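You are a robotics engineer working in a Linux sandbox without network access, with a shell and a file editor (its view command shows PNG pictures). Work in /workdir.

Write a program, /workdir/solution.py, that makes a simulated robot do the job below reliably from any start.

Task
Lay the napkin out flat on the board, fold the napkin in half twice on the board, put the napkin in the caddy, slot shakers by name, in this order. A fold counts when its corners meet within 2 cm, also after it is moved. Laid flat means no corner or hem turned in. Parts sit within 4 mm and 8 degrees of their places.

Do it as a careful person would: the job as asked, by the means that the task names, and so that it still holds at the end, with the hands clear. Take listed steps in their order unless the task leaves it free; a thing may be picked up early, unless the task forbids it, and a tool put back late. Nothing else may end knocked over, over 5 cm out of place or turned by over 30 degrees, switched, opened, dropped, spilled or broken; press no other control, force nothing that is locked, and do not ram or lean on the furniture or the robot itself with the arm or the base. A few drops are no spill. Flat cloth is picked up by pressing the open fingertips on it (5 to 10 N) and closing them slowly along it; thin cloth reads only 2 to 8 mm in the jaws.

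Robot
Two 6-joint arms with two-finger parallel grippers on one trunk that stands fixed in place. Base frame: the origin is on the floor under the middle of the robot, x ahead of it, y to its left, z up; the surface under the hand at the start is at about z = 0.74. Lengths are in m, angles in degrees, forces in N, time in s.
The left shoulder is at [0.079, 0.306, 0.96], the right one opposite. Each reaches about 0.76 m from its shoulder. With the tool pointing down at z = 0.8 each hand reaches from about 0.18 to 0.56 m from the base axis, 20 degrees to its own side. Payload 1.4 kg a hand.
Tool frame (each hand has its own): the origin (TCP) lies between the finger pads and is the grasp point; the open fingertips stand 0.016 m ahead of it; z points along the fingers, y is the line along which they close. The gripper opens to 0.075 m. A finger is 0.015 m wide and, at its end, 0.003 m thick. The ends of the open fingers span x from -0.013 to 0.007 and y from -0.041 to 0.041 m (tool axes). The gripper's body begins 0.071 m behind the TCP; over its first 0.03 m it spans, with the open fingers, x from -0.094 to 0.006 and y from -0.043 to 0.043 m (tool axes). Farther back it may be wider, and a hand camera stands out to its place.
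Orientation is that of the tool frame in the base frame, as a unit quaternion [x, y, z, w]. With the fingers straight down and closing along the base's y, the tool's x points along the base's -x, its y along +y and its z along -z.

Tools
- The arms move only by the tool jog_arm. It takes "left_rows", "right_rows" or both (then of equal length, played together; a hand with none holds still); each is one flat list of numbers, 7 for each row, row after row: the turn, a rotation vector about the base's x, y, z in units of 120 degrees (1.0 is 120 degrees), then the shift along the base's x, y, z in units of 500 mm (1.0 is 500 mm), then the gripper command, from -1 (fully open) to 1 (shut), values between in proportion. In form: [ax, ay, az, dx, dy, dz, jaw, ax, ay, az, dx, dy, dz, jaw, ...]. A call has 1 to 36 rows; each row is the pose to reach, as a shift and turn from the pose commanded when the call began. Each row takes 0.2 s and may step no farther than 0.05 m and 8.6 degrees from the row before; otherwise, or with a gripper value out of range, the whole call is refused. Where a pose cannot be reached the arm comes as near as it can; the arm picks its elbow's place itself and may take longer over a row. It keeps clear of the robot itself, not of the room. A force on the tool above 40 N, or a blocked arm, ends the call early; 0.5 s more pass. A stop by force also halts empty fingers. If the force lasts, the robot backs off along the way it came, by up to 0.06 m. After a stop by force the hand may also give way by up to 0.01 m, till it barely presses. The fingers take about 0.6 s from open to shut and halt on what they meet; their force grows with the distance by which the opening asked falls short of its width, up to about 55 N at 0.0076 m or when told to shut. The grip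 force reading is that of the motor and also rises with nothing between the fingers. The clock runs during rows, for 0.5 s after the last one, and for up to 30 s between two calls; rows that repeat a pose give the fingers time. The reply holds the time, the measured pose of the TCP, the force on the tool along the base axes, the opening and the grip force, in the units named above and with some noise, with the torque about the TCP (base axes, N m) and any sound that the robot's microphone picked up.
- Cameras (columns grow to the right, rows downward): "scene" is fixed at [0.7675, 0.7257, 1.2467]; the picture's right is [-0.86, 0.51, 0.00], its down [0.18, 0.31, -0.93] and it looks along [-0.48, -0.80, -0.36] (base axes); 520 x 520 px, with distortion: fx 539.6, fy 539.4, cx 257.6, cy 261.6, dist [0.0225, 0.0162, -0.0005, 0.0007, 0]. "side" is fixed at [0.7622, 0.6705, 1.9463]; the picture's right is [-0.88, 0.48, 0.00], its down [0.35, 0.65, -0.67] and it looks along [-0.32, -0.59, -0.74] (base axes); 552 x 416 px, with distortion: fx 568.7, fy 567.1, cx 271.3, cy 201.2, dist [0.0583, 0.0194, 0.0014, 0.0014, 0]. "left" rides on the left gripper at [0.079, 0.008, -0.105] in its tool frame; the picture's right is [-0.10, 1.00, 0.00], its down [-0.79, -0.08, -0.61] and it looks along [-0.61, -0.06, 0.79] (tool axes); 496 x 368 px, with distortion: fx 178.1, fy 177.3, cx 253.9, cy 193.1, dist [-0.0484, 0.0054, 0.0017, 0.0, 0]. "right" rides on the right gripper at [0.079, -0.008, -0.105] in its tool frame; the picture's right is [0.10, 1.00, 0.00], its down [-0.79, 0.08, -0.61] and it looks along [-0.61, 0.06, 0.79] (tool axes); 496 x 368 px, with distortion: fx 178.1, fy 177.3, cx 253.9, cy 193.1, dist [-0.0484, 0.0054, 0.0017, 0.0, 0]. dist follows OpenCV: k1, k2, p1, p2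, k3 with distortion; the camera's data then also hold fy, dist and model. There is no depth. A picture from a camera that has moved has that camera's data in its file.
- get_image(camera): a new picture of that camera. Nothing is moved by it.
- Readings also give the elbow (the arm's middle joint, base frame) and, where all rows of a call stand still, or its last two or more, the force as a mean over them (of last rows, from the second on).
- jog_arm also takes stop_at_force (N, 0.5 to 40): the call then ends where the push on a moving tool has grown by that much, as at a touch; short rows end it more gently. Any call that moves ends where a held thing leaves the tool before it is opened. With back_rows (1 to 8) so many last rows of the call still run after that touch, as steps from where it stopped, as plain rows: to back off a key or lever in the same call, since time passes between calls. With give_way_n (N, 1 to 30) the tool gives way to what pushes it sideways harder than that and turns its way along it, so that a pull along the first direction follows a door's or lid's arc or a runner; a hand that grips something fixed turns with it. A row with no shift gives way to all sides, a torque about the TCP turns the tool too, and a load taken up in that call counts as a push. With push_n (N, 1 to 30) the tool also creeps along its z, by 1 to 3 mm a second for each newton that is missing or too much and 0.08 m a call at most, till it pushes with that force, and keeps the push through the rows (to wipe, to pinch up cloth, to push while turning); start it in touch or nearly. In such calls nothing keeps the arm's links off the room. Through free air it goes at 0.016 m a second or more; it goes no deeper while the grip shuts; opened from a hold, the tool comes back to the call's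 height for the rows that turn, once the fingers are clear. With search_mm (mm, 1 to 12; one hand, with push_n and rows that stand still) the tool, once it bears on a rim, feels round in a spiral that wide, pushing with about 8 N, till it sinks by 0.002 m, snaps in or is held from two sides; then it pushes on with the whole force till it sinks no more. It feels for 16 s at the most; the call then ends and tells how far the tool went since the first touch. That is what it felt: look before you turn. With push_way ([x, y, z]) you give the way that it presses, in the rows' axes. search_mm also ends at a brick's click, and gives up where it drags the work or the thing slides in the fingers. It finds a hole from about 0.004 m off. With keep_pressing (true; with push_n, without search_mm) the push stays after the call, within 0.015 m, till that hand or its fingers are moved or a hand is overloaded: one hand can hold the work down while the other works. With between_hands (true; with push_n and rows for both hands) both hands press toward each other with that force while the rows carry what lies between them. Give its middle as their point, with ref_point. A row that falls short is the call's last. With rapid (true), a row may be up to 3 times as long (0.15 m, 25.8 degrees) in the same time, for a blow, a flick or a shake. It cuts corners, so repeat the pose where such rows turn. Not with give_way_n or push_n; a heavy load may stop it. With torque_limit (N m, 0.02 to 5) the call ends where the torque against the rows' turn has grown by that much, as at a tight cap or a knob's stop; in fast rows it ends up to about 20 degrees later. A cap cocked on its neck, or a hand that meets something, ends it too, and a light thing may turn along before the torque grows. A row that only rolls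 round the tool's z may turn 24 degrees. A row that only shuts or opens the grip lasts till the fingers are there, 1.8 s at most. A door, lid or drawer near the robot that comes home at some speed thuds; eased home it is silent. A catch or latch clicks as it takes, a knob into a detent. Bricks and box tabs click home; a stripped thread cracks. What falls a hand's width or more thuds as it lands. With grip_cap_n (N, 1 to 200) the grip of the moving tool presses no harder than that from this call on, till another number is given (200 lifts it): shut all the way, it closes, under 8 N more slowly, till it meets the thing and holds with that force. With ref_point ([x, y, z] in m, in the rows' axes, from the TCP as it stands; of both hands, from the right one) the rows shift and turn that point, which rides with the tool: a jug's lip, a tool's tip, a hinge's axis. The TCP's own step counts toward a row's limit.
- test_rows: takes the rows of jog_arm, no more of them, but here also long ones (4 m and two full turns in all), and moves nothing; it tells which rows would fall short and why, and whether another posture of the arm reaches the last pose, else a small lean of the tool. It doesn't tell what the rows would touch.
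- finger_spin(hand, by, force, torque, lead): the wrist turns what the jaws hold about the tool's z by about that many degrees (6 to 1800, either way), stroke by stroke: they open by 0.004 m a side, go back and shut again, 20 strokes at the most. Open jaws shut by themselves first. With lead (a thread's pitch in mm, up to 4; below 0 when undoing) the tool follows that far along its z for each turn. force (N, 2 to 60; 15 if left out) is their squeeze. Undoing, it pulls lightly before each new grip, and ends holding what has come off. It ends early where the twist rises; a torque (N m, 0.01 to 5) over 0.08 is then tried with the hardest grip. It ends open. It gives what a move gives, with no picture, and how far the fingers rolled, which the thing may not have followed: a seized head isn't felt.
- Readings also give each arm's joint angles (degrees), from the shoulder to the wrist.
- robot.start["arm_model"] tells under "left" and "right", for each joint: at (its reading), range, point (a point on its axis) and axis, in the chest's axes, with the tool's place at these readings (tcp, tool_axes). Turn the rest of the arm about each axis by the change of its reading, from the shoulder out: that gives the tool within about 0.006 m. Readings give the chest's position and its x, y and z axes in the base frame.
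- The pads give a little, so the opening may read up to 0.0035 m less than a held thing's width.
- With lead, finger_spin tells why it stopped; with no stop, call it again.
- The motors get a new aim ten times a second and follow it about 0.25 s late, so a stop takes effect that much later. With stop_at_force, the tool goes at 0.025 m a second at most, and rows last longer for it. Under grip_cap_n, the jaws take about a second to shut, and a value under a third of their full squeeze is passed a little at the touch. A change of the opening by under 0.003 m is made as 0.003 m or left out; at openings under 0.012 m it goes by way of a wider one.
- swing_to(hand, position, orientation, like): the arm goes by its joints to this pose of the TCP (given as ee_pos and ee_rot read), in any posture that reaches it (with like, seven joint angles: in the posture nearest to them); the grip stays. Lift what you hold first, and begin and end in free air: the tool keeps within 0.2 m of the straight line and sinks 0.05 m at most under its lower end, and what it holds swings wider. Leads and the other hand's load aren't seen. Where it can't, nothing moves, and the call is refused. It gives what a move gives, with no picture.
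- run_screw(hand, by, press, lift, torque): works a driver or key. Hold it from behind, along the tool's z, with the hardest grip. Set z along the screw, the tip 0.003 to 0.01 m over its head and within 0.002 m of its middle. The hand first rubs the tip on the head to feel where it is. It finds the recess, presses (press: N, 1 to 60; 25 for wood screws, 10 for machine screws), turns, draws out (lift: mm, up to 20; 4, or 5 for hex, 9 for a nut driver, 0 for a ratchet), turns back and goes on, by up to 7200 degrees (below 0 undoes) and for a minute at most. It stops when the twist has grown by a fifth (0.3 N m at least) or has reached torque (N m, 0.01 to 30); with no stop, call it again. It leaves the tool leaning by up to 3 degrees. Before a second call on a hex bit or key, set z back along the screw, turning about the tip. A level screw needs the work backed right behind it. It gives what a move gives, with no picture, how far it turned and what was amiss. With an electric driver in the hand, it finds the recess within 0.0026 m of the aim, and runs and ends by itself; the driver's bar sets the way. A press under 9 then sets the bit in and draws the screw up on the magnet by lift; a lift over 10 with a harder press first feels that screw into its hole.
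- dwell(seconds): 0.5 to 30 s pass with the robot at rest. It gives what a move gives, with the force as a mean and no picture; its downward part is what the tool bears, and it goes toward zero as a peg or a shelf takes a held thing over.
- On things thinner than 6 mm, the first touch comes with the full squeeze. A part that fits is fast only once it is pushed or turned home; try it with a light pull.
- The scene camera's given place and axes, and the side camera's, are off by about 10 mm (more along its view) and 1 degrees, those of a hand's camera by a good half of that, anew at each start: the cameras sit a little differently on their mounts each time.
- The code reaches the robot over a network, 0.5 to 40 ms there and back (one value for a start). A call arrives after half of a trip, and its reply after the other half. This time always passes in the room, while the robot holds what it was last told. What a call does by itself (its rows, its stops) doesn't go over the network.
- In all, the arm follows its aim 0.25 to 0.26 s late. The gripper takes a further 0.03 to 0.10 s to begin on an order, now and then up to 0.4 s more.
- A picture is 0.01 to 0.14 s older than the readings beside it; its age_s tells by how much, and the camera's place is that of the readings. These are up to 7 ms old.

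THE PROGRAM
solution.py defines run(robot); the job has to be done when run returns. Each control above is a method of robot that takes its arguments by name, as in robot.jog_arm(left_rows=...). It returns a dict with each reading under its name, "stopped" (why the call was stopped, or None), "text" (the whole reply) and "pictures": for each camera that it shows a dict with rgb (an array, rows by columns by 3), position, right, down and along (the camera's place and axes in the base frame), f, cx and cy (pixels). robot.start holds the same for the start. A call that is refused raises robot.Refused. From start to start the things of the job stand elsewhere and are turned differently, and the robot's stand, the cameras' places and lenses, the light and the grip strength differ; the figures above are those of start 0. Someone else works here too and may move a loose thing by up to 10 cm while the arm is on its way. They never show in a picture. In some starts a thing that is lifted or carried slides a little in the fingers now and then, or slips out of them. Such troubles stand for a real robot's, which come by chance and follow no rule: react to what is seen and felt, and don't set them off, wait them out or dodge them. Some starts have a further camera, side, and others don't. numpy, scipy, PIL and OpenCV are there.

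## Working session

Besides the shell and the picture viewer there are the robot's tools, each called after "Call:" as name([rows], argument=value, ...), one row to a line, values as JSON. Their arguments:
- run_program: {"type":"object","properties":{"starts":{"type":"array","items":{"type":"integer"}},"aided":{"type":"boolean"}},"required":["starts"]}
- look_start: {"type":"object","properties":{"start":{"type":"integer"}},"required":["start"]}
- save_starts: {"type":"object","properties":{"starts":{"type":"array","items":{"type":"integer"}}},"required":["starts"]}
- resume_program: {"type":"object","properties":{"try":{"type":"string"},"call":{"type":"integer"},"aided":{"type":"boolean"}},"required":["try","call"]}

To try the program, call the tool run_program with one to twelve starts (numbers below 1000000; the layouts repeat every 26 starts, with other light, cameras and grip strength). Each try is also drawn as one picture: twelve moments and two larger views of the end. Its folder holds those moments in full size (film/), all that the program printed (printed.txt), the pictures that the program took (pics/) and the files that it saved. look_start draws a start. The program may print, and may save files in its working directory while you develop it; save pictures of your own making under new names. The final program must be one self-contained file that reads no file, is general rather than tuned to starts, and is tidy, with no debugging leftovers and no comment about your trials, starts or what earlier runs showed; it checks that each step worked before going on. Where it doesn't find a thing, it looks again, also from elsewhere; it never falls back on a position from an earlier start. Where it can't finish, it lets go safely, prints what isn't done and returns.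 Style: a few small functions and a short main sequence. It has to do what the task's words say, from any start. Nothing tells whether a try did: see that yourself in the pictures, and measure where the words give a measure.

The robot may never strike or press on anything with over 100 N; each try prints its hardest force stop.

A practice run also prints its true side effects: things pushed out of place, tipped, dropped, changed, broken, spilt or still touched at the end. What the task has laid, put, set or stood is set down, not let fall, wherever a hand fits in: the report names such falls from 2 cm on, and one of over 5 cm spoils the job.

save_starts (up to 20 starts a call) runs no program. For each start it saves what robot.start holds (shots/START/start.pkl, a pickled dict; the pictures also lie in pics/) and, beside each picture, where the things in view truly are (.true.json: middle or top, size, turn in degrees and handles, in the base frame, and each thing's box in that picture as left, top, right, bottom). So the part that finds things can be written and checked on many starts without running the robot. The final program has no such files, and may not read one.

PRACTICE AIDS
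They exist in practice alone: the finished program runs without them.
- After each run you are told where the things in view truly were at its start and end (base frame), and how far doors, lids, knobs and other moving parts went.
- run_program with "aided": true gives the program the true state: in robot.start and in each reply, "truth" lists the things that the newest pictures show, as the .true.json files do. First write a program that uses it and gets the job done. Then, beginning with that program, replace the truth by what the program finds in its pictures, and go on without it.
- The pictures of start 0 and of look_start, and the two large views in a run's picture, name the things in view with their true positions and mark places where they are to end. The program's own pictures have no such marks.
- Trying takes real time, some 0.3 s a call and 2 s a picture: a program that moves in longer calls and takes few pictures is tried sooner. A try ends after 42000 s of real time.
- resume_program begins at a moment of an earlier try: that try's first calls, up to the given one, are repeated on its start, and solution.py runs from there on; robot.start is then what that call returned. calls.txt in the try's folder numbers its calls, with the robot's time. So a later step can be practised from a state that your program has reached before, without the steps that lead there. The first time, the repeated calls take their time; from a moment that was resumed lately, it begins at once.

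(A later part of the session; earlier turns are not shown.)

```bash
cd /workdir; cat parts/10_geometry.py parts/20_view.py parts/30_world.py parts/40_rig.py
```

```text
"""Lay a napkin flat, fold it twice, put it in the caddy and slot the shakers by name."""
import cv2
import numpy as np
from scipy import ndimage
from scipy.optimize import linear_sum_assignment
from scipy.spatial.transform import Rotation

HANDS = ("left", "right")
AHEAD, LEFT, UP = np.eye(3)
TABLE_Z = 0.74
BOARD_SIZE = np.array([0.38, 0.40, 0.022])
CADDY_SIZE = np.array([0.33, 0.26, 0.03])
COMPARTMENT_MIDDLE = np.array([-0.036, 0.0, 0.006])
NAPKIN_SIDE = 0.318
CORNER_SIGNS = np.array([[1, 1, 0], [-1, 1, 0], [-1, -1, 0], [1, -1, 0]])      # anticlockwise from the far left
BOARD_Z = TABLE_Z + BOARD_SIZE[2]
CLEAR_Z = 0.88                                     # fingertips at this height pass over everything
PLATFORM_EDGE = np.array([0.165, 0.0, 0.875])      # the upper front edge of the robot's own platform
FULL_OPENING = 0.075
TIP = np.array([0.0, 0.0, 0.016])                  # between the fingertips, in tool axes
FINGER_POINT = np.array([0.004, 0.039, 0.016])     # the point of an open finger that its camera sees
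CAMERA_PLACE = np.array([0.079, 0.0, -0.105])


class Unfinished(Exception):
    """A step could not be done."""


# ---------------------------------------------------------------- geometry

def unit(v):
    v = np.asarray(v, float)
    return v / (np.linalg.norm(v, axis=-1, keepdims=True) + 1e-12)


def at_height(xy, z):
    return np.array([xy[0], xy[1], z])


def turn(rotvec):
    return cv2.Rodrigues(np.asarray(rotvec, float))[0]


def rotvec_of(R):
    return Rotation.from_matrix(R).as_rotvec()


def direction(degrees):
    return np.array([np.cos(np.radians(degrees)), np.sin(np.radians(degrees)), 0.0])


def heading_of(v):
    return np.degrees(np.arctan2(v[1], v[0]))


def wrap(degrees, period=360):
    return (degrees + period / 2) % period - period / 2


def pose(position, R=None):
    T = np.eye(4)
    T[:3, 3] = position
    if R is not None:
        T[:3, :3] = R
    return T


def apply(T, points):
    return np.asarray(points, float) @ T[:3, :3].T + T[:3, 3]


def shifted(T, step):
    return pose(T[:3, 3] + step, T[:3, :3])


def nudged(T, twist):
    return pose(T[:3, 3] + twist[:3], turn(twist[3:]) @ T[:3, :3])


def leaned(T, rotvec):
    """The tool turned about its fingertips."""
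    R = turn(rotvec) @ T[:3, :3]
    return pose(apply(T, TIP) - R @ TIP, R)


def tool_pose(point, heading, tilt=0.0, held=TIP):
    """The tool with its point `held` at `point`, its fingers leaning by `tilt` toward `heading`."""
    R = turn(np.radians(heading) * UP) @ turn([0, -np.radians(tilt), 0]) @ np.diag([-1.0, 1.0, -1.0])
    return pose(point - R @ held, R)


class Arm:
    """The kinematics of one arm, with the errors by which it differs from its readings."""

    JOINTS = [0, 1, 3, 4, 5, 6]
    # Spread of: joint offsets, sag of three joints, shift and lean of the base, shift and turn of the camera.
    ERROR_SPREAD = np.r_[np.radians([1, 1, 1, 2, 2, 2.5]), [0.02, 0.02, 0.05], [0.006] * 3, [0.008, 0.015],
                         [0.006, 0.006, 0.015], [0.012] * 3]

    def __init__(self, model, chest):
        self.home = np.radians(model["at"])[self.JOINTS]
        self.limits = np.radians(model["range"])[self.JOINTS]
        self.limits[2, 0] = np.radians(33)          # a straighter elbow makes the arm unsteady
        self.points = np.array(model["point"])[self.JOINTS] + chest
        self.axes = unit(np.array(model["axis"])[self.JOINTS])
        self.tool = pose(np.add(model["tcp"], chest), Rotation.from_matrix(np.transpose(model["tool_axes"])).as_matrix())
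        self.base = self.points[0]

    def chain(self, q):
        T, points, axes = np.eye(4), [], []
        for point, axis, angle in zip(self.points, self.axes, q - self.home):
            points.append(apply(T, point))
            axes.append(T[:3, :3] @ axis)
            R = turn(axis * angle)
            T = T @ pose(point - R @ point, R)
        return T @ self.tool, np.array(points), np.array(axes)

    def correction(self, q, errors):
        """The transform from the tool's pose as read to its true pose."""
        read, points, axes = self.chain(q)
        lever = ((points[5] + 0.05 * read[:3, 2] - points[1:4]) * np.cross(axes[1:4], UP)).sum(1)
        true = self.chain(q + errors[:6] + np.r_[0, errors[6:9] * lever, 0, 0])[0]
        R = turn([errors[12], errors[13], 0])
        return pose(self.base - R @ self.base + errors[9:12], R) @ true @ np.linalg.inv(read)

    def solve(self, target, margin=0.03):
        """Joint angles for a pose, and by how far (m) they miss it."""
        offset = target[:3, 3] - self.base
        q = np.array([np.arctan2(offset[1], offset[0]) * self.axes[0, 2], 0.4, 1.4, 1.0, 1.57, 0.0])
        for _ in range(30):
            T, points, axes = self.chain(q)
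            error = np.r_[target[:3, 3] - T[:3, 3], 0.2 * rotvec_of(target[:3, :3] @ T[:3, :3].T)]
            jacobian = np.vstack([np.cross(axes, T[:3, 3] - points).T, 0.2 * axes.T])
            step = np.linalg.solve(jacobian.T @ jacobian + 2e-4 * np.eye(6), jacobian.T @ error)
            moved = np.clip(q + step * min(1, 0.6 / (np.abs(step).max() + 1e-9)), *(self.limits + [margin, -margin]).T)
            if np.abs(moved - q).max() < 1e-3:
                break
            q = moved
        return q, np.linalg.norm(error)


# ---------------------------------------------------------------- pictures

def sample(image, uv):
    uv = np.asarray(uv, np.float32)
    flat = uv if uv.ndim == 3 else uv.reshape(-1, 1, 2)
    values = cv2.remap(image, flat, None, cv2.INTER_LINEAR, borderMode=cv2.BORDER_CONSTANT)
    return values.reshape(uv.shape[:-1] + image.shape[2:])


def tones(rgb):
    """Brightness, and the logs of red over green and of green over blue."""
    logs = np.log(np.maximum(rgb, 0) + 4)
    return rgb.max(-1), logs[..., 0] - logs[..., 1], logs[..., 1] - logs[..., 2]


def is_board(rgb):
    value, red, yellow = tones(rgb)
    return (value > 45) & (yellow > 0.14) & (red > 0.06) & (red < 0.08 + 0.75 * yellow)


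def is_caddy(rgb):
    value, red, yellow = tones(rgb)
    return (value > 15) & (red > 0.15) & (yellow > 0.04) & (red > 0.08 + 0.75 * yellow)


def is_check(rgb):
    """The red and pink squares of the napkin."""
    value, red, yellow = tones(rgb)
    return (value > 30) & (red > 0.22) & (yellow < 0.04 + 0.1 * red)


def is_table(rgb):
    value, red, yellow = tones(rgb)
    return (value > 55) & (np.abs(red) < 0.11) & (np.abs(yellow) < 0.14)


class View:
    """A picture and the pose of the camera that took it."""

    def __init__(self, picture):
        self.rgb = picture["rgb"].astype(np.float32)
        self.focal = np.array([picture["f"], picture.get("fy", picture["f"])])
        self.centre = np.array([picture["cx"], picture["cy"]])
        self.dist = np.array(picture.get("dist", np.zeros(5)), float)
        axes = np.transpose([picture["right"], picture["down"], picture["along"]])
        self.pose = pose(picture["position"], Rotation.from_matrix(axes).as_matrix())
        self.free = np.ones(self.rgb.shape[:2], np.float32)

    @property
    def place(self):
        return self.pose[:3, 3]

    def project(self, points, T=None):
        T = self.pose if T is None else T
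        local = (np.asarray(points) - T[:3, 3]) @ T[:3, :3]
        x, y = np.moveaxis(local[..., :2] / np.maximum(local[..., 2:], 1e-3), -1, 0)
        k1, k2, p1, p2, k3 = self.dist
        r = np.minimum(x * x + y * y, 5)
        scale = 1 + r * (k1 + r * (k2 + r * k3))
        bent = [x * scale + 2 * p1 * x * y + p2 * (r + 2 * x * x), y * scale + p1 * (r + 2 * y * y) + 2 * p2 * x * y]
        return np.stack(bent, -1) * self.focal + self.centre

    def rays(self, uv):
        flat = ((np.asarray(uv, float) - self.centre) / self.focal).reshape(-1, 1, 2)
        flat = cv2.undistortPointsIter(flat, np.eye(3), self.dist, None, None, (3, 30, 1e-9)).reshape(-1, 2)
        return np.c_[flat, np.ones(len(flat))] @ self.pose[:3, :3].T

    def on_plane(self, uv, z):
        rays = self.rays(uv)
        return self.place + rays * ((z - self.place[2]) / rays[:, 2:])

    def colours(self, points):
        """The colour at each point, and whether the point is in free view."""
        uv = self.project(points)
        return sample(self.rgb, uv), (sample(self.free, uv) > 0.99) & self.faces(points)

    def faces(self, points):
        """Whether the points lie in front of the camera and clear of the robot's platform."""
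        rays = np.asarray(points) - self.place
        passing = self.place[0] + rays[..., 0] * np.clip((PLATFORM_EDGE[2] - self.place[2]) / rays[..., 2], 0, 1)
        return (rays @ self.pose[:3, 2] > 0.03) & (passing > PLATFORM_EDGE[0])

    def hide(self, points, margin=3):
        """Marks the hull of these points as covered."""
        hull = cv2.convexHull(np.clip(self.project(points), -2000, 2000).astype(np.int32))
        cv2.fillConvexPoly(self.free, hull, 0)
        cv2.polylines(self.free, [hull], True, 0, 2 * margin)

    def hide_gripper(self, tool, opening, margin=3):
        for side in (-1, 1):
            inner = opening / 2
            tip = [[x, side * (inner + y), 0.016] for x in (-0.013, 0.006) for y in (0, 0.003)]
            root = [[x, side * (inner + y), -0.071] for x in (-0.094, 0.006) for y in (0, 0.024)]
            self.hide(apply(tool, tip + root), margin)
        body = [[x, y, z] for x in (-0.094, 0.006) for y in (-0.05, 0.05) for z in (-0.066, -0.13)]
        self.hide(apply(tool, body), margin)


class Grid:
    """A level raster on which pictures are laid out as seen from above; rows run along x, columns along y."""

    def __init__(self, middle, size, step):
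        self.step = step
        self.origin = np.asarray(middle[:2]) - np.asarray(size[:2]) / 2
        self.shape = tuple(np.round(np.asarray(size[:2]) / step).astype(int) + 1)
        self.xy = self.place(np.stack(np.indices(self.shape), -1))

    def place(self, cell):
        return self.origin + np.asarray(cell) * self.step

    def cell(self, xy):
        return (np.asarray(xy)[..., :2] - self.origin) / self.step

    def picture(self, view, z):
        return view.colours(np.dstack([self.xy, np.full(self.shape, z)]))

    def peak(self, score):
        return self.place(np.unravel_index(np.argmax(score), self.shape))


def white_of(view):
    """The colour cast of a camera, taken from the pale table top."""
    rgb, seen = Grid((0.5, 0), (0.5, 1.6), 0.01).picture(view, TABLE_Z)
    value, red, yellow = tones(rgb)
    rgb = rgb[seen & (value < 250) & (np.abs(red - 0.05) < 0.2) & (np.abs(yellow - 0.08) < 0.25)]
    if len(rgb) < 20:
        return np.ones(3, np.float32)
    rgb = rgb[rgb[:, 1] >= np.percentile(rgb[:, 1], 60)]
    return np.median(rgb / rgb[:, 1:2], axis=0).astype(np.float32)


def find_checks(views):
    """The rough middle of the napkin: the place where red and white squares lie thickest together."""
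    grid, score = Grid((0.45, 0), (0.8, 1.6), 0.004), 0
    for view in views:
        rgb, seen = grid.picture(view, BOARD_Z + 0.01)
        red, white = (ndimage.uniform_filter(1.0 * (seen & test(rgb)), 8) for test in (is_check, is_table))
        score = score + ndimage.gaussian_filter(red * white, 14)
    return grid.peak(score) if score.max() > 0.02 else None


def find_rectangle(views, belongs, size, near, within):
    """The rough middle of a rectangle of this size and colour that has bare table around it."""
    grid = Grid(near, size[:2] + 2 * within + 0.06, 0.005)
    inside, around = np.zeros(grid.shape), np.zeros(grid.shape)
    for view in views:
        rgb, seen = grid.picture(view, BOARD_Z)
        cloth = ndimage.uniform_filter(1.0 * is_check(rgb), 9) * (belongs is is_board) > 0.1
        thing, table = belongs(rgb) | cloth, is_table(rgb) & ~cloth
        inside += seen * (1.0 * thing - table)
        around += seen * (1.0 * table - thing)

    def total(image, extra):
        window = np.round((size[:2] + extra) / grid.step).astype(int)
        return ndimage.uniform_filter(image, window, mode="constant") * window.prod()

    score = total(inside, 0) + 2 * (total(around, 0.06) - total(around, 0))
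    score[np.linalg.norm(grid.xy - near, axis=-1) > within] = 0
    return grid.peak(score) if score.max() > 0.2 * size[:2].prod() / grid.step ** 2 else None


def box_outline(size, eye, count=36):
    """Points on the outline of a box as seen from `eye`, with their outward and lengthwise directions."""
    rows = []
    for axis, sign in ((0, 1), (0, -1), (1, 1), (1, -1)):
        out, along = sign * np.eye(3)[axis], np.eye(3)[1 - axis]
        middle = out * size[axis] / 2
        middle = middle + UP * (0 if (eye - middle) @ out > 0 else size[2])
        rows += [(middle + s * size[1 - axis] * along, out, along) for s in np.linspace(-0.47, 0.47, count)]
    return np.moveaxis(np.array(rows), 1, 0)


def find_edges(view, points, outward, along, belongs, reach):
    """Seeks the step from a thing's colour to the table's across each outline point."""
    uv = view.project(points)
    tangent = unit(view.project(points + 1e-3 * along) - uv)
    normal = tangent[:, ::-1] * [-1, 1]
    normal *= np.sign(((view.project(points + 1e-3 * outward) - uv) * normal).sum(1))[:, None]
    steps = np.arange(-reach - 4, reach + 4.1, 0.5)
    line = uv[:, None] + steps[:, None] * normal[:, None]
    rgb = sum(sample(view.rgb, line + k * tangent[:, None]) for k in (-1.5, 0, 1.5)) / 3
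    free = sample(view.free, line) > 0.99
    signal = rgb @ ([1, 1, -2] if belongs is is_board else [0, -1, 0])
    drop = -ndimage.gaussian_filter1d(signal, 1.8, axis=1, order=1)
    fits = np.roll(belongs(rgb) & free, 5, 1) & np.roll(is_table(rgb) & free, -5, 1)
    fits &= (drop > 1.5) & (drop >= np.roll(drop, 1, 1)) & (drop >= np.roll(drop, -1, 1))
    fits[:, :8] = fits[:, -8:] = False
    found = fits.any(1) & view.faces(points + 0.005 * outward)
    best = np.where(fits, drop, 0).argmax(1)[found]
    before, peak, after = (drop[found, best + k] for k in (-1, 0, 1))
    offset = steps[best] + 0.25 * (before - after) / (before - 2 * peak + after - 1e-9)
    return found, uv[found] + offset[:, None] * normal[found], normal[found]


def find_fingertip(brightness, near):
    """The point of the dark finger that stands near this pixel."""
    left, top = np.round(near).astype(int) - [30, 28]
    patch = cv2.GaussianBlur(brightness, (0, 0), 0.6)[top:top + 70, left:left + 60]
    patch = cv2.resize(patch, None, fx=4, fy=4, interpolation=cv2.INTER_CUBIC)
    dark, behind = np.percentile(patch, 4), np.median(patch[:110])
    for _ in range(2):
        labels, count = ndimage.label(patch < (dark + behind) / 2)
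        feet = np.bincount(labels[-1], minlength=count + 1)[1:]
        if not feet.any():
            return None
        rows, columns = np.nonzero(labels == 1 + feet.argmax())
        row, column = rows.min(), columns[rows < rows.min() + 8].mean()
        if row < 16 or not 12 < column < 228:
            return None
        behind = np.median(patch[row - 14:row - 8, int(column) - 12:int(column) + 12])
< truncated lines 352-386 >
...state if state is None else state)[self.PARTS[hand]])

    def mount(self, hand, state=None):
        """The true camera in the frame of the camera as given."""
        errors = (self.state if state is None else state)[self.PARTS[hand]]
        return pose(errors[14:17], turn(errors[17:20]))

    def update(self, measure, parts, rounds):
        """An iterated Kalman update. `measure(state, round)` gives a residual function of the state and the play."""
        prior = np.r_[self.state, np.zeros(6)]
        information = np.zeros((52, 52))
        information[:46, :46] = np.linalg.inv(self.covariance)
        information[46:, 46:] = np.diag(self.PLAY ** -2.0)
        active = np.r_[tuple(self.PARTS[part] for part in parts) + (slice(46, 52),)]
        state, total = prior.copy(), information
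        for scale in rounds:
            residual = measure(state, scale)
            for _ in range(3):
                error = residual(state)
                jacobian = np.zeros((len(error), 52))
                for k in active:
                    jacobian[:, k] = (residual(state + 1e-5 * np.eye(52)[k]) - error) / 1e-5
                weighted = jacobian.T / (1 + (error / scale) ** 2)
                total = information + weighted @ jacobian
                state -= np.linalg.solve(total, weighted @ error + information @ (state - prior))
        self.state, self.covariance = state[:46], np.linalg.inv(total)[:46, :46]
        return state

    def register(self, hand, view, q, rough=False):
        """Fits a hand's picture to the outlines of board and caddy; returns how many edge points of each were found and in view."""
        given, counts = view.given_pose, {}

        def camera(state):
            return nudged(self.correction(hand, q, state) @ given @ self.mount(hand, state), state[46:])

        def measure(state, scale):
            view.pose, edges = camera(state), {}
            for name, (size, belongs) in self.BOXES.items():
                T = self.frame(name, state)
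                points, outward, along = box_outline(size, apply(np.linalg.inv(T), view.place))
                found, uv, normal = find_edges(view, apply(T, points), outward @ T[:3, :3].T, along @ T[:3, :3].T,
                                               belongs, round(6 * scale))
                edges[name] = points[found], uv, normal
                counts[name] = found.sum(), view.colours(apply(T, points))[1].sum()

            def residual(state):
                T = camera(state)
                return np.concatenate([((view.project(apply(self.frame(name, state), points), T) - uv) * normal).sum(1)
                                       for name, (points, uv, normal) in edges.items()])
            return residual

        view.pose = camera(self.update(measure, (hand, "board", "caddy"), (5, 3, 1.5, 0.5) if rough else (1.5, 0.5)))
        return counts

    def register_fingers(self, hand, view, brightness):
        """Fits the camera's mount to where it sees the open fingertips; returns whether it saw both."""
        points = apply(view.tool_in_camera, [FINGER_POINT * [1, -1, 1], FINGER_POINT])
        seen = [find_fingertip(brightness, uv) for uv in view.project(points, self.mount(hand))]
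        if any(tip is None for tip in seen):
            return False
        self.update(lambda *_: lambda state: 2 * (view.project(points, self.mount(hand, state)) - seen).ravel(),
                    (hand,), (100,))
        return True


# ---------------------------------------------------------------- moving and looking

def between(A, B, share):
    step = rotvec_of(B[:3, :3] @ A[:3, :3].T)
    return nudged(A, share * np.r_[B[:3, 3] - A[:3, 3], step])


def other(hand):
    return HANDS[hand == "left"]


def side_of(hand):
    return 1 if hand == "left" else -1


class Rig:
    """The robot, commanded and read in true poses."""

    def __init__(self, robot):
        self.robot, self.reading = robot, robot.start
        self.world = World(robot.start)
        self.openings = {hand: robot.start[hand + "_finger_gap"] for hand in HANDS}
        self.loads = {}                             # points round what a hand holds, in its tool axes
        self.whites = {name: white_of(View(picture)) for name, picture in robot.start["pictures"].items()}

    def joints(self, hand):
        return np.radians(self.reading[hand + "_joint angles"])[Arm.JOINTS]

    def read_pose(self, hand):
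        return pose(self.reading[hand + "_ee_pos"], Rotation.from_quat(self.reading[hand + "_ee_rot"]).as_matrix())

    def tool(self, hand):
        return self.world.correction(hand, self.joints(hand)) @ self.read_pose(hand)

    def tip(self, hand):
        return apply(self.tool(hand), TIP)

    def gap(self, hand):
        return self.reading[hand + "_finger_gap"]

    def bearing(self, hand, point):
        return heading_of(np.subtract(point[:2], self.world.arms[hand].base[:2]))

    def distance(self, hand, point):
        return np.linalg.norm(np.subtract(point[:2], self.world.arms[hand].base[:2]))

    def as_read(self, hand, target):
        """The reading that belongs to a true pose."""
        return np.linalg.inv(self.world.correction(hand, self.world.arms[hand].solve(target)[0])) @ target

    def reaches(self, hand, target):
        return self.world.arms[hand].solve(self.as_read(hand, target), 0.06)[1] < 0.001

    def eased(self, hand, target):
        """The pose, leaned about the fingertips by as little as brings it within reach and clear of the arm's base."""
        tip = apply(target, TIP)
        outward = direction(self.bearing(hand, tip))
        axis, crowding = np.cross(outward, UP), min((0.21 - self.distance(hand, tip)) / 0.05, 1)
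        if crowding > 0 and tip[2] < 0.92:
            return leaned(target, -axis * max(np.radians(24) * crowding + np.arcsin(target[:3, 2] @ outward), 0))
        poses = (leaned(target, axis * lean) for lean in np.radians(np.arange(0, 85, 3)))
        return next((T for T in poses if self.reaches(hand, T)), target)

    def allows(self, hand, target):
        """Whether the hand can take this pose without leaning."""
        return self.reaches(hand, target) and np.allclose(self.eased(hand, target), target)

    def jog(self, steps, **options):
        """Plays rows of (shift and turn, opening) for each hand; returns why they ended early, if they did."""
        rows = {}
        for hand, hand_steps in steps.items():
            rows[hand + "_rows"] = [float(value) for twist, opening in hand_steps for value in
                                    (*np.degrees(twist[3:]) / 120, *twist[:3] / 0.5, 1 - 2 * min(opening / FULL_OPENING, 1))]
            self.openings[hand] = hand_steps[-1][1]
        self.reading = self.robot.jog_arm(**rows, **options)
        return self.reading["stopped"]

    def go(self, paths, speed=0.2, **options):
        """Moves the hands together through their poses; returns why the move was stopped, if it was."""
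        paths = {hand: [self.read_pose(hand)] + [self.as_read(hand, self.eased(hand, T))
                                                 for T in np.reshape(path, (-1, 4, 4))] for hand, path in paths.items()}
        poses = {hand: [] for hand in paths}
        for k in range(1, len(next(iter(paths.values())))):
            legs = {hand: path[k - 1:k + 1] for hand, path in paths.items()}
            count = max(max(np.linalg.norm((B - A)[:3, 3]) / (0.2 * speed),
                            np.linalg.norm(rotvec_of(B[:3, :3] @ A[:3, :3].T)) / 0.135) for A, B in legs.values())
            for hand, (A, B) in legs.items():
                poses[hand] += [between(A, B, share) for share in np.linspace(0, 1, int(count) + 2)[1:]]
        origins = {hand: path[0] for hand, path in paths.items()}
        while next(iter(poses.values())):
            steps = {}
            for hand, A in origins.items():
                part, poses[hand] = poses[hand][:36], poses[hand][36:]
                steps[hand] = [(np.r_[(T - A)[:3, 3], rotvec_of(T[:3, :3] @ A[:3, :3].T)], self.openings[hand])
                               for T in part]
                origins[hand] = part[-1]
            if self.jog(steps, **options):
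                return self.reading["stopped"]
            if "out of reach" in self.reading["text"] and any(
                    np.linalg.norm((self.read_pose(hand) - T)[:3, 3]) > 0.02 for hand, T in origins.items()):
                return "out of reach"
        return None

    def have_room(self, targets):
        """Whether the arms, from where they are, get to these poses without meeting the robot or each other."""
        rows = {}
        for hand, T in targets.items():
            A, B = self.read_pose(hand), self.as_read(hand, T)
            rows[hand + "_rows"] = [*np.degrees(rotvec_of(B[:3, :3] @ A[:3, :3].T)) / 120, *(B - A)[:3, 3] / 0.5, 0.0]
        return "would meet" not in self.robot.test_rows(**rows)["text"]

    def settle(self, targets, tolerance=0.0015, tries=3):
        """Takes out what the joints' friction leaves of a move."""
        for _ in range(tries):
            off = {hand: T for hand, T in targets.items() if np.linalg.norm((self.tool(hand) - T)[:3, 3]) > tolerance}
            if not off or self.go(off):
                break

    def grip(self, openings, rows=1, wait=0, **options):
        """Changes the openings evenly over so many rows, with the hands at rest."""
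        steps = {hand: [(np.zeros(6), value) for value in
                        np.r_[[self.openings[hand]] * wait, np.linspace(self.openings[hand], opening, rows + 1)[1:]]]
                 for hand, opening in openings.items()}
        return self.jog(steps, **options)

    def rise(self, hands, height, speed=0.15):
        """Lifts the fingertips of these hands straight up to this height."""
        low = {hand: height - self.tip(hand)[2] for hand in hands if self.tip(hand)[2] < height - 0.005}
        return low and self.go({hand: shifted(self.tool(hand), step * UP) for hand, step in low.items()}, speed)

    def rest_pose(self, hand):
        heading = 45 * side_of(hand)
        return tool_pose(at_height(self.world.arms[hand].base + 0.3 * direction(heading), 0.97), heading)

    def travel(self, targets, height=CLEAR_Z):
        """Takes hands to their poses above all that stands on the table; a hand without one makes way."""
        self.rise(HANDS, height)
        paths = {}
        for hand in HANDS:
            T = targets.get(hand, self.rest_pose(hand))
            above = self.eased(hand, shifted(T, max(height - apply(T, TIP)[2], 0) * UP))
            paths[hand] = [self.halfway(hand, above), above, T]
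        return self.go(paths)

    def halfway(self, hand, target):
        """The pose halfway to the target, with the wrist turned the way that its joints allow."""
        arm = self.world.arms[hand]
        R = arm.chain((self.joints(hand) + arm.solve(target)[0]) / 2)[0][:3, :3]
        return pose((self.tip(hand) + apply(target, TIP)) / 2 - R @ TIP, R)

    def nearer(self, point):
        return min(HANDS, key=lambda hand: self.distance(hand, point))

    def view_of(self, name, picture):
        view = View(picture)
        view.rgb /= self.whites[name]
        return view

    def picture(self, hand, margin):
        """A picture from a hand's camera, posed as far as the arm's errors are known."""
        view = self.view_of(hand, self.robot.get_image(camera=hand)["pictures"][hand])
        view.given_pose, view.tool_in_camera = view.pose, np.linalg.inv(view.pose) @ self.read_pose(hand)
        view.pose = view.pose @ self.world.mount(hand)
        view.hide_gripper(self.read_pose(hand), self.gap(hand), margin)
        if hand in self.loads:
            view.hide(apply(self.read_pose(hand), self.loads[hand]), 8)
        view.pose = self.world.correction(hand, self.joints(hand)) @ view.pose
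        return view

    def look(self, hand, rough=False):
        """A picture from a hand's camera, with its true pose."""
        view = self.picture(hand, 10 if rough else 3)
        view.edge_counts = self.world.register(hand, view, self.joints(hand), rough)
        view.tool = view.pose @ np.linalg.inv(self.world.mount(hand)) @ view.tool_in_camera
        return view

    def viewing_pose(self, hand, point, height, heading):
        """A pose from which the hand's camera sees the point well clear of the fingers."""
        for tilt in range(0, 50, 5):
            for z in (height, height - 0.03):
                T = tool_pose(at_height(point, z), heading, tilt, held=np.zeros(3))
                ray, camera = T[:3, :3] @ unit([-0.25, 0, 0.97]), apply(T, CAMERA_PLACE)
                T = shifted(T, point - camera - ray * (point[2] - camera[2]) / ray[2])
                T = shifted(T, max(PLATFORM_EDGE[0] + 0.02 - apply(T, CAMERA_PLACE)[0], 0) * AHEAD)
                if self.reaches(hand, T):
                    return T
        return T

    def look_at(self, hand, point, height, heading, rough=False):
        self.travel({hand: self.viewing_pose(hand, point, height, heading)})
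        return self.look(hand, rough)


def board_top(rig):
    return shifted(rig.world.frame("board"), BOARD_SIZE[2] * UP)


def compartment(rig):
    return rig.world.frame("caddy") @ pose(COMPARTMENT_MIDDLE)


def place_roughly(rig, views):
    """Finds the board under the napkin and the caddy beside it; returns whether both were found."""
    napkin = find_checks(views)
    board = None if napkin is None else find_rectangle(views, is_board, BOARD_SIZE, napkin, 0.15)
    caddy = None if board is None else find_rectangle(views, is_caddy, CADDY_SIZE, board, 0.55)
    if caddy is not None:
        rig.world.reset("board", board)
        rig.world.reset("caddy", caddy)
    return caddy is not None


def survey(rig):
    """Finds board and caddy, and calibrates both arms on them."""
    views = [rig.view_of(name, picture) for name, picture in rig.robot.start["pictures"].items()]
    for aim in ((0.42, 0.2), (0.42, -0.2), (0.42, 0.45), (0.42, -0.5), None):
        if place_roughly(rig, views):
            break
        if aim is None:
            raise Unfinished("board and caddy are not to be seen")
        hand = rig.nearer(aim)
        rig.travel({hand: rig.viewing_pose(hand, at_height(aim, BOARD_Z), 1.0, 0)})
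        views.append(rig.picture(hand, 10))
    first = rig.nearer(board_top(rig)[:3, 3])
    for hand in (first, other(first)):
        middle = board_top(rig)[:3, 3]
        bearing = rig.bearing(hand, middle)
        rig.travel({hand: rig.viewing_pose(hand, middle, 1.0, 0.7 * bearing)})
        if hand == first:
            place_roughly(rig, [rig.picture(hand, 10)] + views[:1])
        seen = [rig.look(hand, rough=True), rig.look_at(hand, middle, 0.93, bearing / 2 - 35, rough=True)]
        rig.world.register_fingers(hand, seen[0], np.max([view.rgb.max(2) for view in seen], axis=0))
        rig.look_at(hand, middle, 0.95, bearing / 2 + 35)
```

```bash
cd /workdir; sed -n 205,213p parts/20_view.py; sed -n 1,35p parts/30_world.py; cat parts/50_napkin_sight.py parts/60_cloth.py
```

```text
        feet = np.bincount(labels[-1], minlength=count + 1)[1:]
        if not feet.any():
            return None
        rows, columns = np.nonzero(labels == 1 + feet.argmax())
        row, column = rows.min(), columns[rows < rows.min() + 8].mean()
        if row < 16 or not 12 < column < 228:
            return None
        behind = np.median(patch[row - 14:row - 8, int(column) - 12:int(column) + 12])
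    return np.array([left + column / 4 - 0.375, top + row / 4 - 0.5]) if behind > dark + 40 else None


# ---------------------------------------------------------------- calibration

class World:
    """Estimates the arms' errors and the poses of board and caddy together, from the hands' pictures."""

    PARTS = {"left": slice(0, 20), "right": slice(20, 40), "board": slice(40, 43), "caddy": slice(43, 46)}
    BOXES = {"board": (BOARD_SIZE, is_board), "caddy": (CADDY_SIZE, is_caddy)}
    PLAY = np.r_[[0.001] * 3, [0.003] * 3]          # what the joints' play adds to one picture
    LOST = np.array([0.025, 0.025, 0.06])

    def __init__(self, start):
        self.arms = {hand: Arm(start["arm_model"][hand], start["chest position"]) for hand in HANDS}
        self.state = np.zeros(46)
        self.covariance = np.diag(np.r_[Arm.ERROR_SPREAD, Arm.ERROR_SPREAD, self.LOST, self.LOST] ** 2)

    def reset(self, name, xy):
        part = self.PARTS[name]
        self.state[part] = [xy[0], xy[1], 0]
        self.covariance[part, :] = self.covariance[:, part] = 0
        self.covariance[part, part] = np.diag(self.LOST ** 2)

    def loosen(self):
        """Allows for board and caddy having slid a little."""
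        self.covariance[40:, 40:] += np.diag(np.tile([0.003, 0.003, 0.008], 2) ** 2)

    def frame(self, name, state=None):
        """The frame of the board or caddy, at the middle of its underside."""
        x, y, yaw = (self.state if state is None else state)[self.PARTS[name]]
        return pose([x, y, TABLE_Z], turn(yaw * UP))

    def correction(self, hand, q, state=None):
        return self.arms[hand].correction(q, (self.state if state is None else state)[self.PARTS[hand]])



# ---------------------------------------------------------------- seeing the napkin

def disc(radius):
    return cv2.getStructuringElement(cv2.MORPH_ELLIPSE, (2 * radius + 1,) * 2)


def reshape_mask(mask, operation, radius):
    return cv2.morphologyEx(mask.astype(np.uint8), operation, disc(radius)) > 0


def cloth_on_board(rgb, on_board):
    """The share of cloth at each cell of a picture, by how much of the wood's yellow is missing."""
    red, yellow = tones(rgb)[1:]
    checks = reshape_mask(is_check(rgb) | on_board & (red > 0.2 + 1.5 * np.abs(yellow)), cv2.MORPH_OPEN, 2)
    near = reshape_mask(checks, cv2.MORPH_DILATE, 28)
    yellow = (rgb[..., 1] - rgb[..., 2]) / (rgb[..., 0] + 4)
    if not checks.any() or not (on_board & ~near).any():
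        return np.zeros(checks.shape)
    wood, cloth = np.median(yellow[on_board & ~near]), np.median(yellow[checks])
    share = np.clip((wood - yellow) / (wood - cloth), 0, 1)
    return np.where(on_board, share * near, reshape_mask(checks, cv2.MORPH_CLOSE, 14))


class Napkin:
    """The outline of the napkin, in steps of a millimetre, and its four corners, anticlockwise from the far left."""

    def __init__(self, mask, grid, z):
        contours = cv2.findContours(mask.astype(np.uint8), cv2.RETR_EXTERNAL, cv2.CHAIN_APPROX_NONE)[0]
        contour = max(contours, key=cv2.contourArea)
        self.area = cv2.contourArea(contour) * grid.step ** 2 / NAPKIN_SIDE ** 2
        points = ndimage.gaussian_filter1d(grid.place(contour[:, 0, ::-1]), 2, axis=0, mode="wrap")
        run = np.r_[0, np.cumsum(np.linalg.norm(np.diff(points, axis=0), axis=1))]
        marks = np.arange(0, run[-1], 0.001)
        self.outline = np.c_[np.interp(marks, run, points[:, 0]), np.interp(marks, run, points[:, 1]), np.full(len(marks), z)]
        self.middle = at_height(grid.place(np.argwhere(mask).mean(0)), z)
        self.yaw = wrap(-cv2.minAreaRect(contour)[2], 90)
        self.axis = heading_of(np.linalg.eigh(np.cov(np.argwhere(mask).T))[1][:, 1])
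        self.marks = [np.argmax(self.outline @ direction(self.yaw + angle)) for angle in (45, 135, -135, -45)]
        self.corners = self.outline[self.marks]

    def farthest(self, way):
        return self.outline[np.argmax(self.outline @ way)]

    def stretch(self, start, stop):
        return self.outline[np.arange(start, stop) % len(self.outline)]

    def inward(self, k):
        """The way from a corner into the cloth."""
        return unit(self.stretch(self.marks[k] - 50, self.marks[k] + 50).mean(0) - self.corners[k])

    def side_middle(self, k):
        middle = (self.corners[k] + self.corners[(k + 1) % 4]) / 2
        return self.outline[np.linalg.norm(self.outline - middle, axis=1).argmin()]

    def sides(self):
        """The lengths of the left, near, right and far side."""
        return np.linalg.norm(np.roll(self.corners, -1, 0) - self.corners, axis=1)

    def bluntness(self, k):
        """By how much a corner falls short of the point where its two hems would meet."""
        lines = [cv2.fitLine(self.stretch(self.marks[k] + a, self.marks[k] + b)[:, :2].astype(np.float32),
                             cv2.DIST_L2, 0, 0.01, 0.01).ravel() for a, b in ((-70, -25), (25, 70))]
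        steps = np.linalg.lstsq(np.c_[lines[0][:2], -lines[1][:2]], lines[1][2:] - lines[0][2:], rcond=None)[0]
        return (self.corners[k, :2] - lines[0][2:] - steps[0] * lines[0][:2]) @ self.inward(k)[:2]

    def shortfalls(self):
        return np.maximum(NAPKIN_SIDE - self.sides(), 0)

    def flaws(self):
        """How much cloth seems to be missing at each corner."""
        return self.shortfalls() + np.roll(self.shortfalls(), 1) + [2 * abs(self.bluntness(k)) for k in range(4)]

    def is_flat(self):
        return self.area > 0.93 and self.shortfalls().max() < 0.016 and max(map(self.bluntness, range(4))) < 0.01


def napkin_on_board(rig, views):
    board = board_top(rig)
    grid = Grid(board[:3, 3], BOARD_SIZE + 0.2, 0.001)
    on_board = (np.abs((grid.xy - board[:2, 3]) @ board[:2, :2]) < BOARD_SIZE[:2] / 2 - 0.005).all(-1)
    total, weights = np.zeros(grid.shape), np.full(grid.shape, 1e-9)
    for view in views:
        rgb, seen = grid.picture(view, BOARD_Z + 0.002)
        weight = seen / (((grid.xy - view.place[:2]) ** 2).sum(-1) + (view.place[2] - BOARD_Z) ** 2) ** 2
        total += weight * cloth_on_board(rgb * seen[..., None], on_board & seen)
        weights += weight
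    mask = reshape_mask(total / weights > 0.55, cv2.MORPH_OPEN, 3)
    return Napkin(mask, grid, BOARD_Z) if mask.sum() > 8000 else None


def see_napkin(rig):
    """Looks at the near and the far half of the board, with the other hand too if that shows no napkin."""
    rig.world.loosen()
    board = board_top(rig)
    hand = rig.nearer(board[:3, 3])
    for hand in (hand, other(hand)):
        rig.openings[hand] = 0.0
        napkin = napkin_on_board(rig, [rig.look_at(hand, apply(board, x * AHEAD), 0.96, 0) for x in (-0.085, 0.09)])
        if napkin:
            return napkin
    raise Unfinished("the napkin is not to be seen on the board")


# ---------------------------------------------------------------- handling the napkin

def pressing(newtons):
    return {"push_n": newtons, "push_way": [0, 0, -1]}


class Pinch:
    """Two places for the open fingertips; `share` is how much of the way between them the first finger goes."""

    def __init__(self, first, second, facing, share=0.5):
        self.first, self.least_tilt = first, 0
        self.middle, self.across = (first + second) / 2, unit((second - first) * [1, 1, 0])
        self.bite, self.slope = np.linalg.norm(second - first), np.arcsin(unit(second - first)[2])
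        self.heading = facing + wrap(heading_of(self.across) + 90 - facing, 180)
        self.drift = (share - 0.5) * self.across

    def pose(self, rig, hand):
        """The most upright pose for this pinch that the arm reaches."""
        poses = [leaned(tool_pose(self.middle, self.heading, tilt), self.slope * np.cross(self.across, UP))
                 for tilt in range(self.least_tilt, 48, 3)]
        return next((T for T in poses if rig.reaches(hand, T) and rig.reaches(hand, shifted(T, 0.04 * UP))), poses[-1])

    def rows(self, openings):
        """Rows in which the jaws go through these openings while the fingers keep to their shares."""
        return [(np.r_[self.drift * (openings[0] - opening), 0, 0, 0], opening) for opening in openings[1:]]


def hem_pinch(hem, outward, depth, facing, slope=0.004):
    """One finger holds the cloth down; the other, on the bare board, pushes all layers of the hem up to it."""
    return Pinch(hem - depth * outward + slope * UP, hem + 0.012 * outward, facing, share=0)


def pick_up(rig, pinches):
    """Presses the fingertips on the cloth and closes them; returns whether every hand holds some."""
    board = board_top(rig)
    poses = {hand: pinch.pose(rig, hand) for hand, pinch in pinches.items()}
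    rig.openings.update({hand: pinch.bite for hand, pinch in pinches.items()})
    if rig.travel({hand: shifted(T, 0.05 * UP) for hand, T in poses.items()}):
        return False
    views = [rig.look(hand) for hand in pinches]
    above = {hand: shifted(board_top(rig) @ np.linalg.inv(board) @ T, 0.013 * UP) for hand, T in poses.items()}
    if rig.go(above, 0.1):
        return False
    rig.settle(above)
    rig.grip({hand: pinch.bite for hand, pinch in pinches.items()}, rows=7, **pressing(7))
    steps = np.r_[np.linspace(1, 0, int(max(pinch.bite for pinch in pinches.values()) / 0.0042) + 1), 0, 0, 0]
    if rig.jog({hand: pinch.rows(pinch.bite * steps) for hand, pinch in pinches.items()}, **pressing(7)):
        rig.grip(dict.fromkeys(pinches, 0.0), rows=3)
    rig.rise(pinches, BOARD_Z + 0.024, 0.05)
    return holds_cloth(rig, pinches)


def holds_cloth(rig, hands):
    return all(0.0006 < rig.gap(hand) < 0.01 for hand in hands)


def let_go(rig, pinches, height=CLEAR_Z):
    """Brings what the hands still hold down to the board, opens the jaws the way they closed and lifts them away."""
    high = [hand for hand in pinches if holds_cloth(rig, [hand]) and rig.tip(hand)[2] > BOARD_Z + 0.02]
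    if high:
        rig.go({hand: tool_pose(onto_board(rig, rig.tip(hand), 0.03) + 0.012 * UP, pinches[hand].heading) for hand in high}, 0.1)
    shut = {hand: pinch for hand, pinch in pinches.items() if rig.openings[hand] == 0}
    if shut:
        rig.jog({hand: pinch.rows(np.r_[0, np.linspace(0.013, pinch.bite, 5), pinch.bite]) for hand, pinch in shut.items()})
    rig.rise(pinches, height, 0.1)


def onto_board(rig, point, margin):
    """The nearest point of the board's top that keeps this margin to its edges."""
    board, play = board_top(rig), BOARD_SIZE[:2] / 2 - margin
    return apply(board, [*np.clip(apply(np.linalg.inv(board), at_height(point, BOARD_Z))[:2], -play, play), 0])


def all_on_board(rig, points, margin):
    return all(np.linalg.norm(onto_board(rig, point, margin) - point) < 1e-4 for point in points)


def place_on_board(rig, size, wished):
    """The frame of the place nearest to `wished` where a cloth of this size lies well on the board."""
    return pose(onto_board(rig, wished, np.divide(size, 2) + 0.016), board_top(rig)[:3, :3])


def stroke(rig, start, end):
    """Presses the shut fingertips on the cloth and slides it over the board."""
    hand = min(HANDS, key=lambda hand: max(rig.distance(hand, start), rig.distance(hand, end)))
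    far = max(start, end, key=lambda point: rig.distance(hand, point))
    heading = 0 if rig.distance(hand, far) < 0.58 else rig.bearing(hand, far) - 90 * side_of(hand)
    above = {hand: shifted(rig.eased(hand, tool_pose(far + 0.015 * UP, heading)), start - far)}
    rig.openings[hand] = 0.0
    if not rig.travel(above):
        rig.settle(above, 0.002)
        rig.grip({hand: 0.0}, rows=8, **pressing(5))
        for share in (1, 0.7):
            if rig.go({hand: shifted(rig.tool(hand), share * (end - rig.tip(hand)) * [1, 1, 0])}, 0.06, **pressing(3)):
                break
    rig.rise([hand], BOARD_Z + 0.03, 0.08)


def draw_corners_out(rig, napkin):
    """Draws each corner that needs it to its place on the board, the farthest first; returns the napkin as it then lies."""
    waiting = np.ones(4)
    for _ in range(4):
        place = place_on_board(rig, NAPKIN_SIDE + 0.01, (0.42, 0))
        local = apply(np.linalg.inv(place), napkin.corners) * CORNER_SIGNS
        missing = waiting * np.linalg.norm(np.maximum(NAPKIN_SIDE / 2 - local[:, :2], 0), axis=1)
        k = missing.argmax()
        if missing[k] < 0.009:
            break
        start = onto_board(rig, napkin.corners[k] + 0.016 * napkin.inward(k), 0.008)
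        stroke(rig, start, apply(place, CORNER_SIGNS[k] * (NAPKIN_SIDE / 2 - 0.01)))
        napkin, waiting[k] = see_napkin(rig), 0
    return napkin


def unroll_corner(rig, napkin, k):
    """Slides the cloth inward from beside a corner, so that what is tucked under there rolls out."""
    hems = [unit(napkin.corners[(k + step) % 4] - napkin.corners[k]) for step in (1, -1)]
    way = unit((napkin.shortfalls()[[k, k - 1]] + 0.015) @ hems)
    start = napkin.corners[k] + 0.035 * (hems[0] + hems[1]) + 0.02 * way
    stroke(rig, start, start + 0.09 * way)


def lay_flat(rig):
    """Spreads the napkin by its corners till it lies flat; returns it as it lies."""
    napkin, unrolled = see_napkin(rig), np.zeros(4)
    for attempt in range(10):
        napkin = draw_corners_out(rig, napkin)
        if napkin.is_flat() and all_on_board(rig, napkin.corners, 0.006):
            return napkin
        if napkin.area > 0.8 or attempt > 1:
            k = np.argmax(napkin.flaws() - 0.02 * unrolled)
            unroll_corner(rig, napkin, k)
            napkin, unrolled[k] = see_napkin(rig), unrolled[k] + 1
    raise Unfinished("the napkin does not lie flat")


# ---------------------------------------------------------------- folding

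HEM_X = 0.255                                      # a hem nearer to the robot than this is hard to pinch


def push_away(rig, napkin):
    """Slides the flat napkin till both hands have room at its near hem; returns it as it lies."""
    for _ in range(3):
        short = HEM_X - napkin.corners[1:3, 0].min()
        if short < 0.01:
            break
        start = onto_board(rig, napkin.side_middle(3) - 0.07 * AHEAD, short + 0.03)
        stroke(rig, start, start + (short + 0.01) * AHEAD)
        napkin = see_napkin(rig)
    return napkin


def hem_frame(corners):
    """The frame of a near hem, from its left and right corner."""
    left, right = corners["left"], corners["right"]
    return pose((left + right) / 2, turn(np.radians(heading_of(left - right) - 90) * UP))


def corner_pinch(hand, corner, hem):
    """The weave gives differently at the near corners: the left is pushed in along its diagonal, the right pleated."""
    side = side_of(hand)
    inward, across = (hem[:3, :3] @ direction(angle * side) for angle in (-45, 45))
    if hand == "left":
        return hem_pinch(corner, -inward, 0.027, 45, 0)
    middle = corner + PAR["inset"] * inward
    return Pinch(middle - PAR["bite"] / 2 * across, middle + PAR["bite"] / 2 * across, 45)


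def near_corners(napkin):
    return {hand: napkin.farthest(direction(135 * side_of(hand))) for hand in HANDS}


def drape(rig, grips):
    """Lets the cloth hang from the hands, lays its lower half on the board and brings the held hem half way back."""
    place = place_on_board(rig, (0.04, NAPKIN_SIDE + 0.01), (0.32, 0))[:3, 3] + [0.025, 0.03, 0]
    steps = [(-0.09, 0.335), (-0.065, 0.3), (0.005, 0.255), (0.13, 0.14), (0.09, 0.115)]
    paths = {hand: [shifted(rig.tool(hand), [0.04, 0, 0.15])] +
             [shifted(T, place + [x, side_of(hand) * NAPKIN_SIDE / 2, z]) for x, z in steps] for hand, T in grips.items()}
    return not rig.go(paths, 0.1) and holds_cloth(rig, HANDS)


def lay_on_lower_corners(rig, grips, pinches):
    """Lowers the held corners onto the ones on the board and lets go of one after the other, so the hem is never taut."""
    def over(hand, x, slack, z):
        return pose(below[hand], hem_frame(below)[:3, :3]) @ shifted(grips[hand], [x, -side_of(hand) * slack, z])

    below = near_corners(napkin_on_board(rig, [rig.look(hand) for hand in HANDS]))
    rig.go({hand: [over(hand, 0.06, 0.002, 0.095), over(hand, 0.03, 0.002, 0.07)] for hand in HANDS}, 0.06)
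    for hand in HANDS:
        seen = napkin_on_board(rig, [rig.look(hand)])
        if seen and np.linalg.norm(near_corners(seen)[hand] - below[hand]) < 0.02:
            below[hand] = near_corners(seen)[hand]
    first = PAR["first"]
    rig.go({hand: over(hand, 0.008, 0.012 * (hand != first), 0.03) for hand in HANDS}, 0.06)
    for hand in (first, other(first)):
        target = {hand: over(hand, *PAR[hand])}
        rig.go(target, 0.05)
        rig.settle(target); probe("placed" + hand[0])
        let_go(rig, {hand: pinches[hand]}, BOARD_Z + 0.04)


def fold_by_corners(rig, napkin):
    """Lifts the napkin by its near corners and folds it; returns whether it was picked up."""
    corners = {"left": napkin.corners[1], "right": napkin.corners[2]}
    hem = hem_frame(corners)
    pinches = {hand: corner_pinch(hand, corner, hem) for hand, corner in corners.items()}
    held = pick_up(rig, pinches)
    if held:
        grips = {}
        for hand, pinch in pinches.items():
            inset = (pinch.middle + pinch.drift * pinch.bite - corners[hand]) @ hem[:3, :3] * [1, 1, 0]
            R = hem[:3, :3].T @ rig.tool(hand)[:3, :3]
            grips[hand] = pose(inset - R @ TIP, R)
        if drape(rig, grips):
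            lay_on_lower_corners(rig, grips, pinches)
    let_go(rig, pinches)
    return held


def draw_into_caddy(rig, napkin):
    """Draws the folded napkin by its closed corner over the rim of the caddy, low, so that it keeps its folds."""
    corner = napkin.farthest(direction(-45))
    path = apply(compartment(rig), PAR["carry"])
    hand = min(HANDS, key=lambda hand: max(rig.distance(hand, corner), rig.distance(hand, path[-1])))
    pinch = hem_pinch(corner, unit(corner - napkin.middle), 0.035, 45)
    if pick_up(rig, {hand: pinch}):
        rig.go({hand: [tool_pose(at_height(rig.tip(hand), 0.79), pinch.heading)] +
                [tool_pose(point, heading) for point, heading in zip(path, (20, 35, 45))]}, 0.08)
        probe("carried")
    rig.grip({hand: 0.04}, rows=4)
    rig.rise([hand], CLEAR_Z, 0.1)
```

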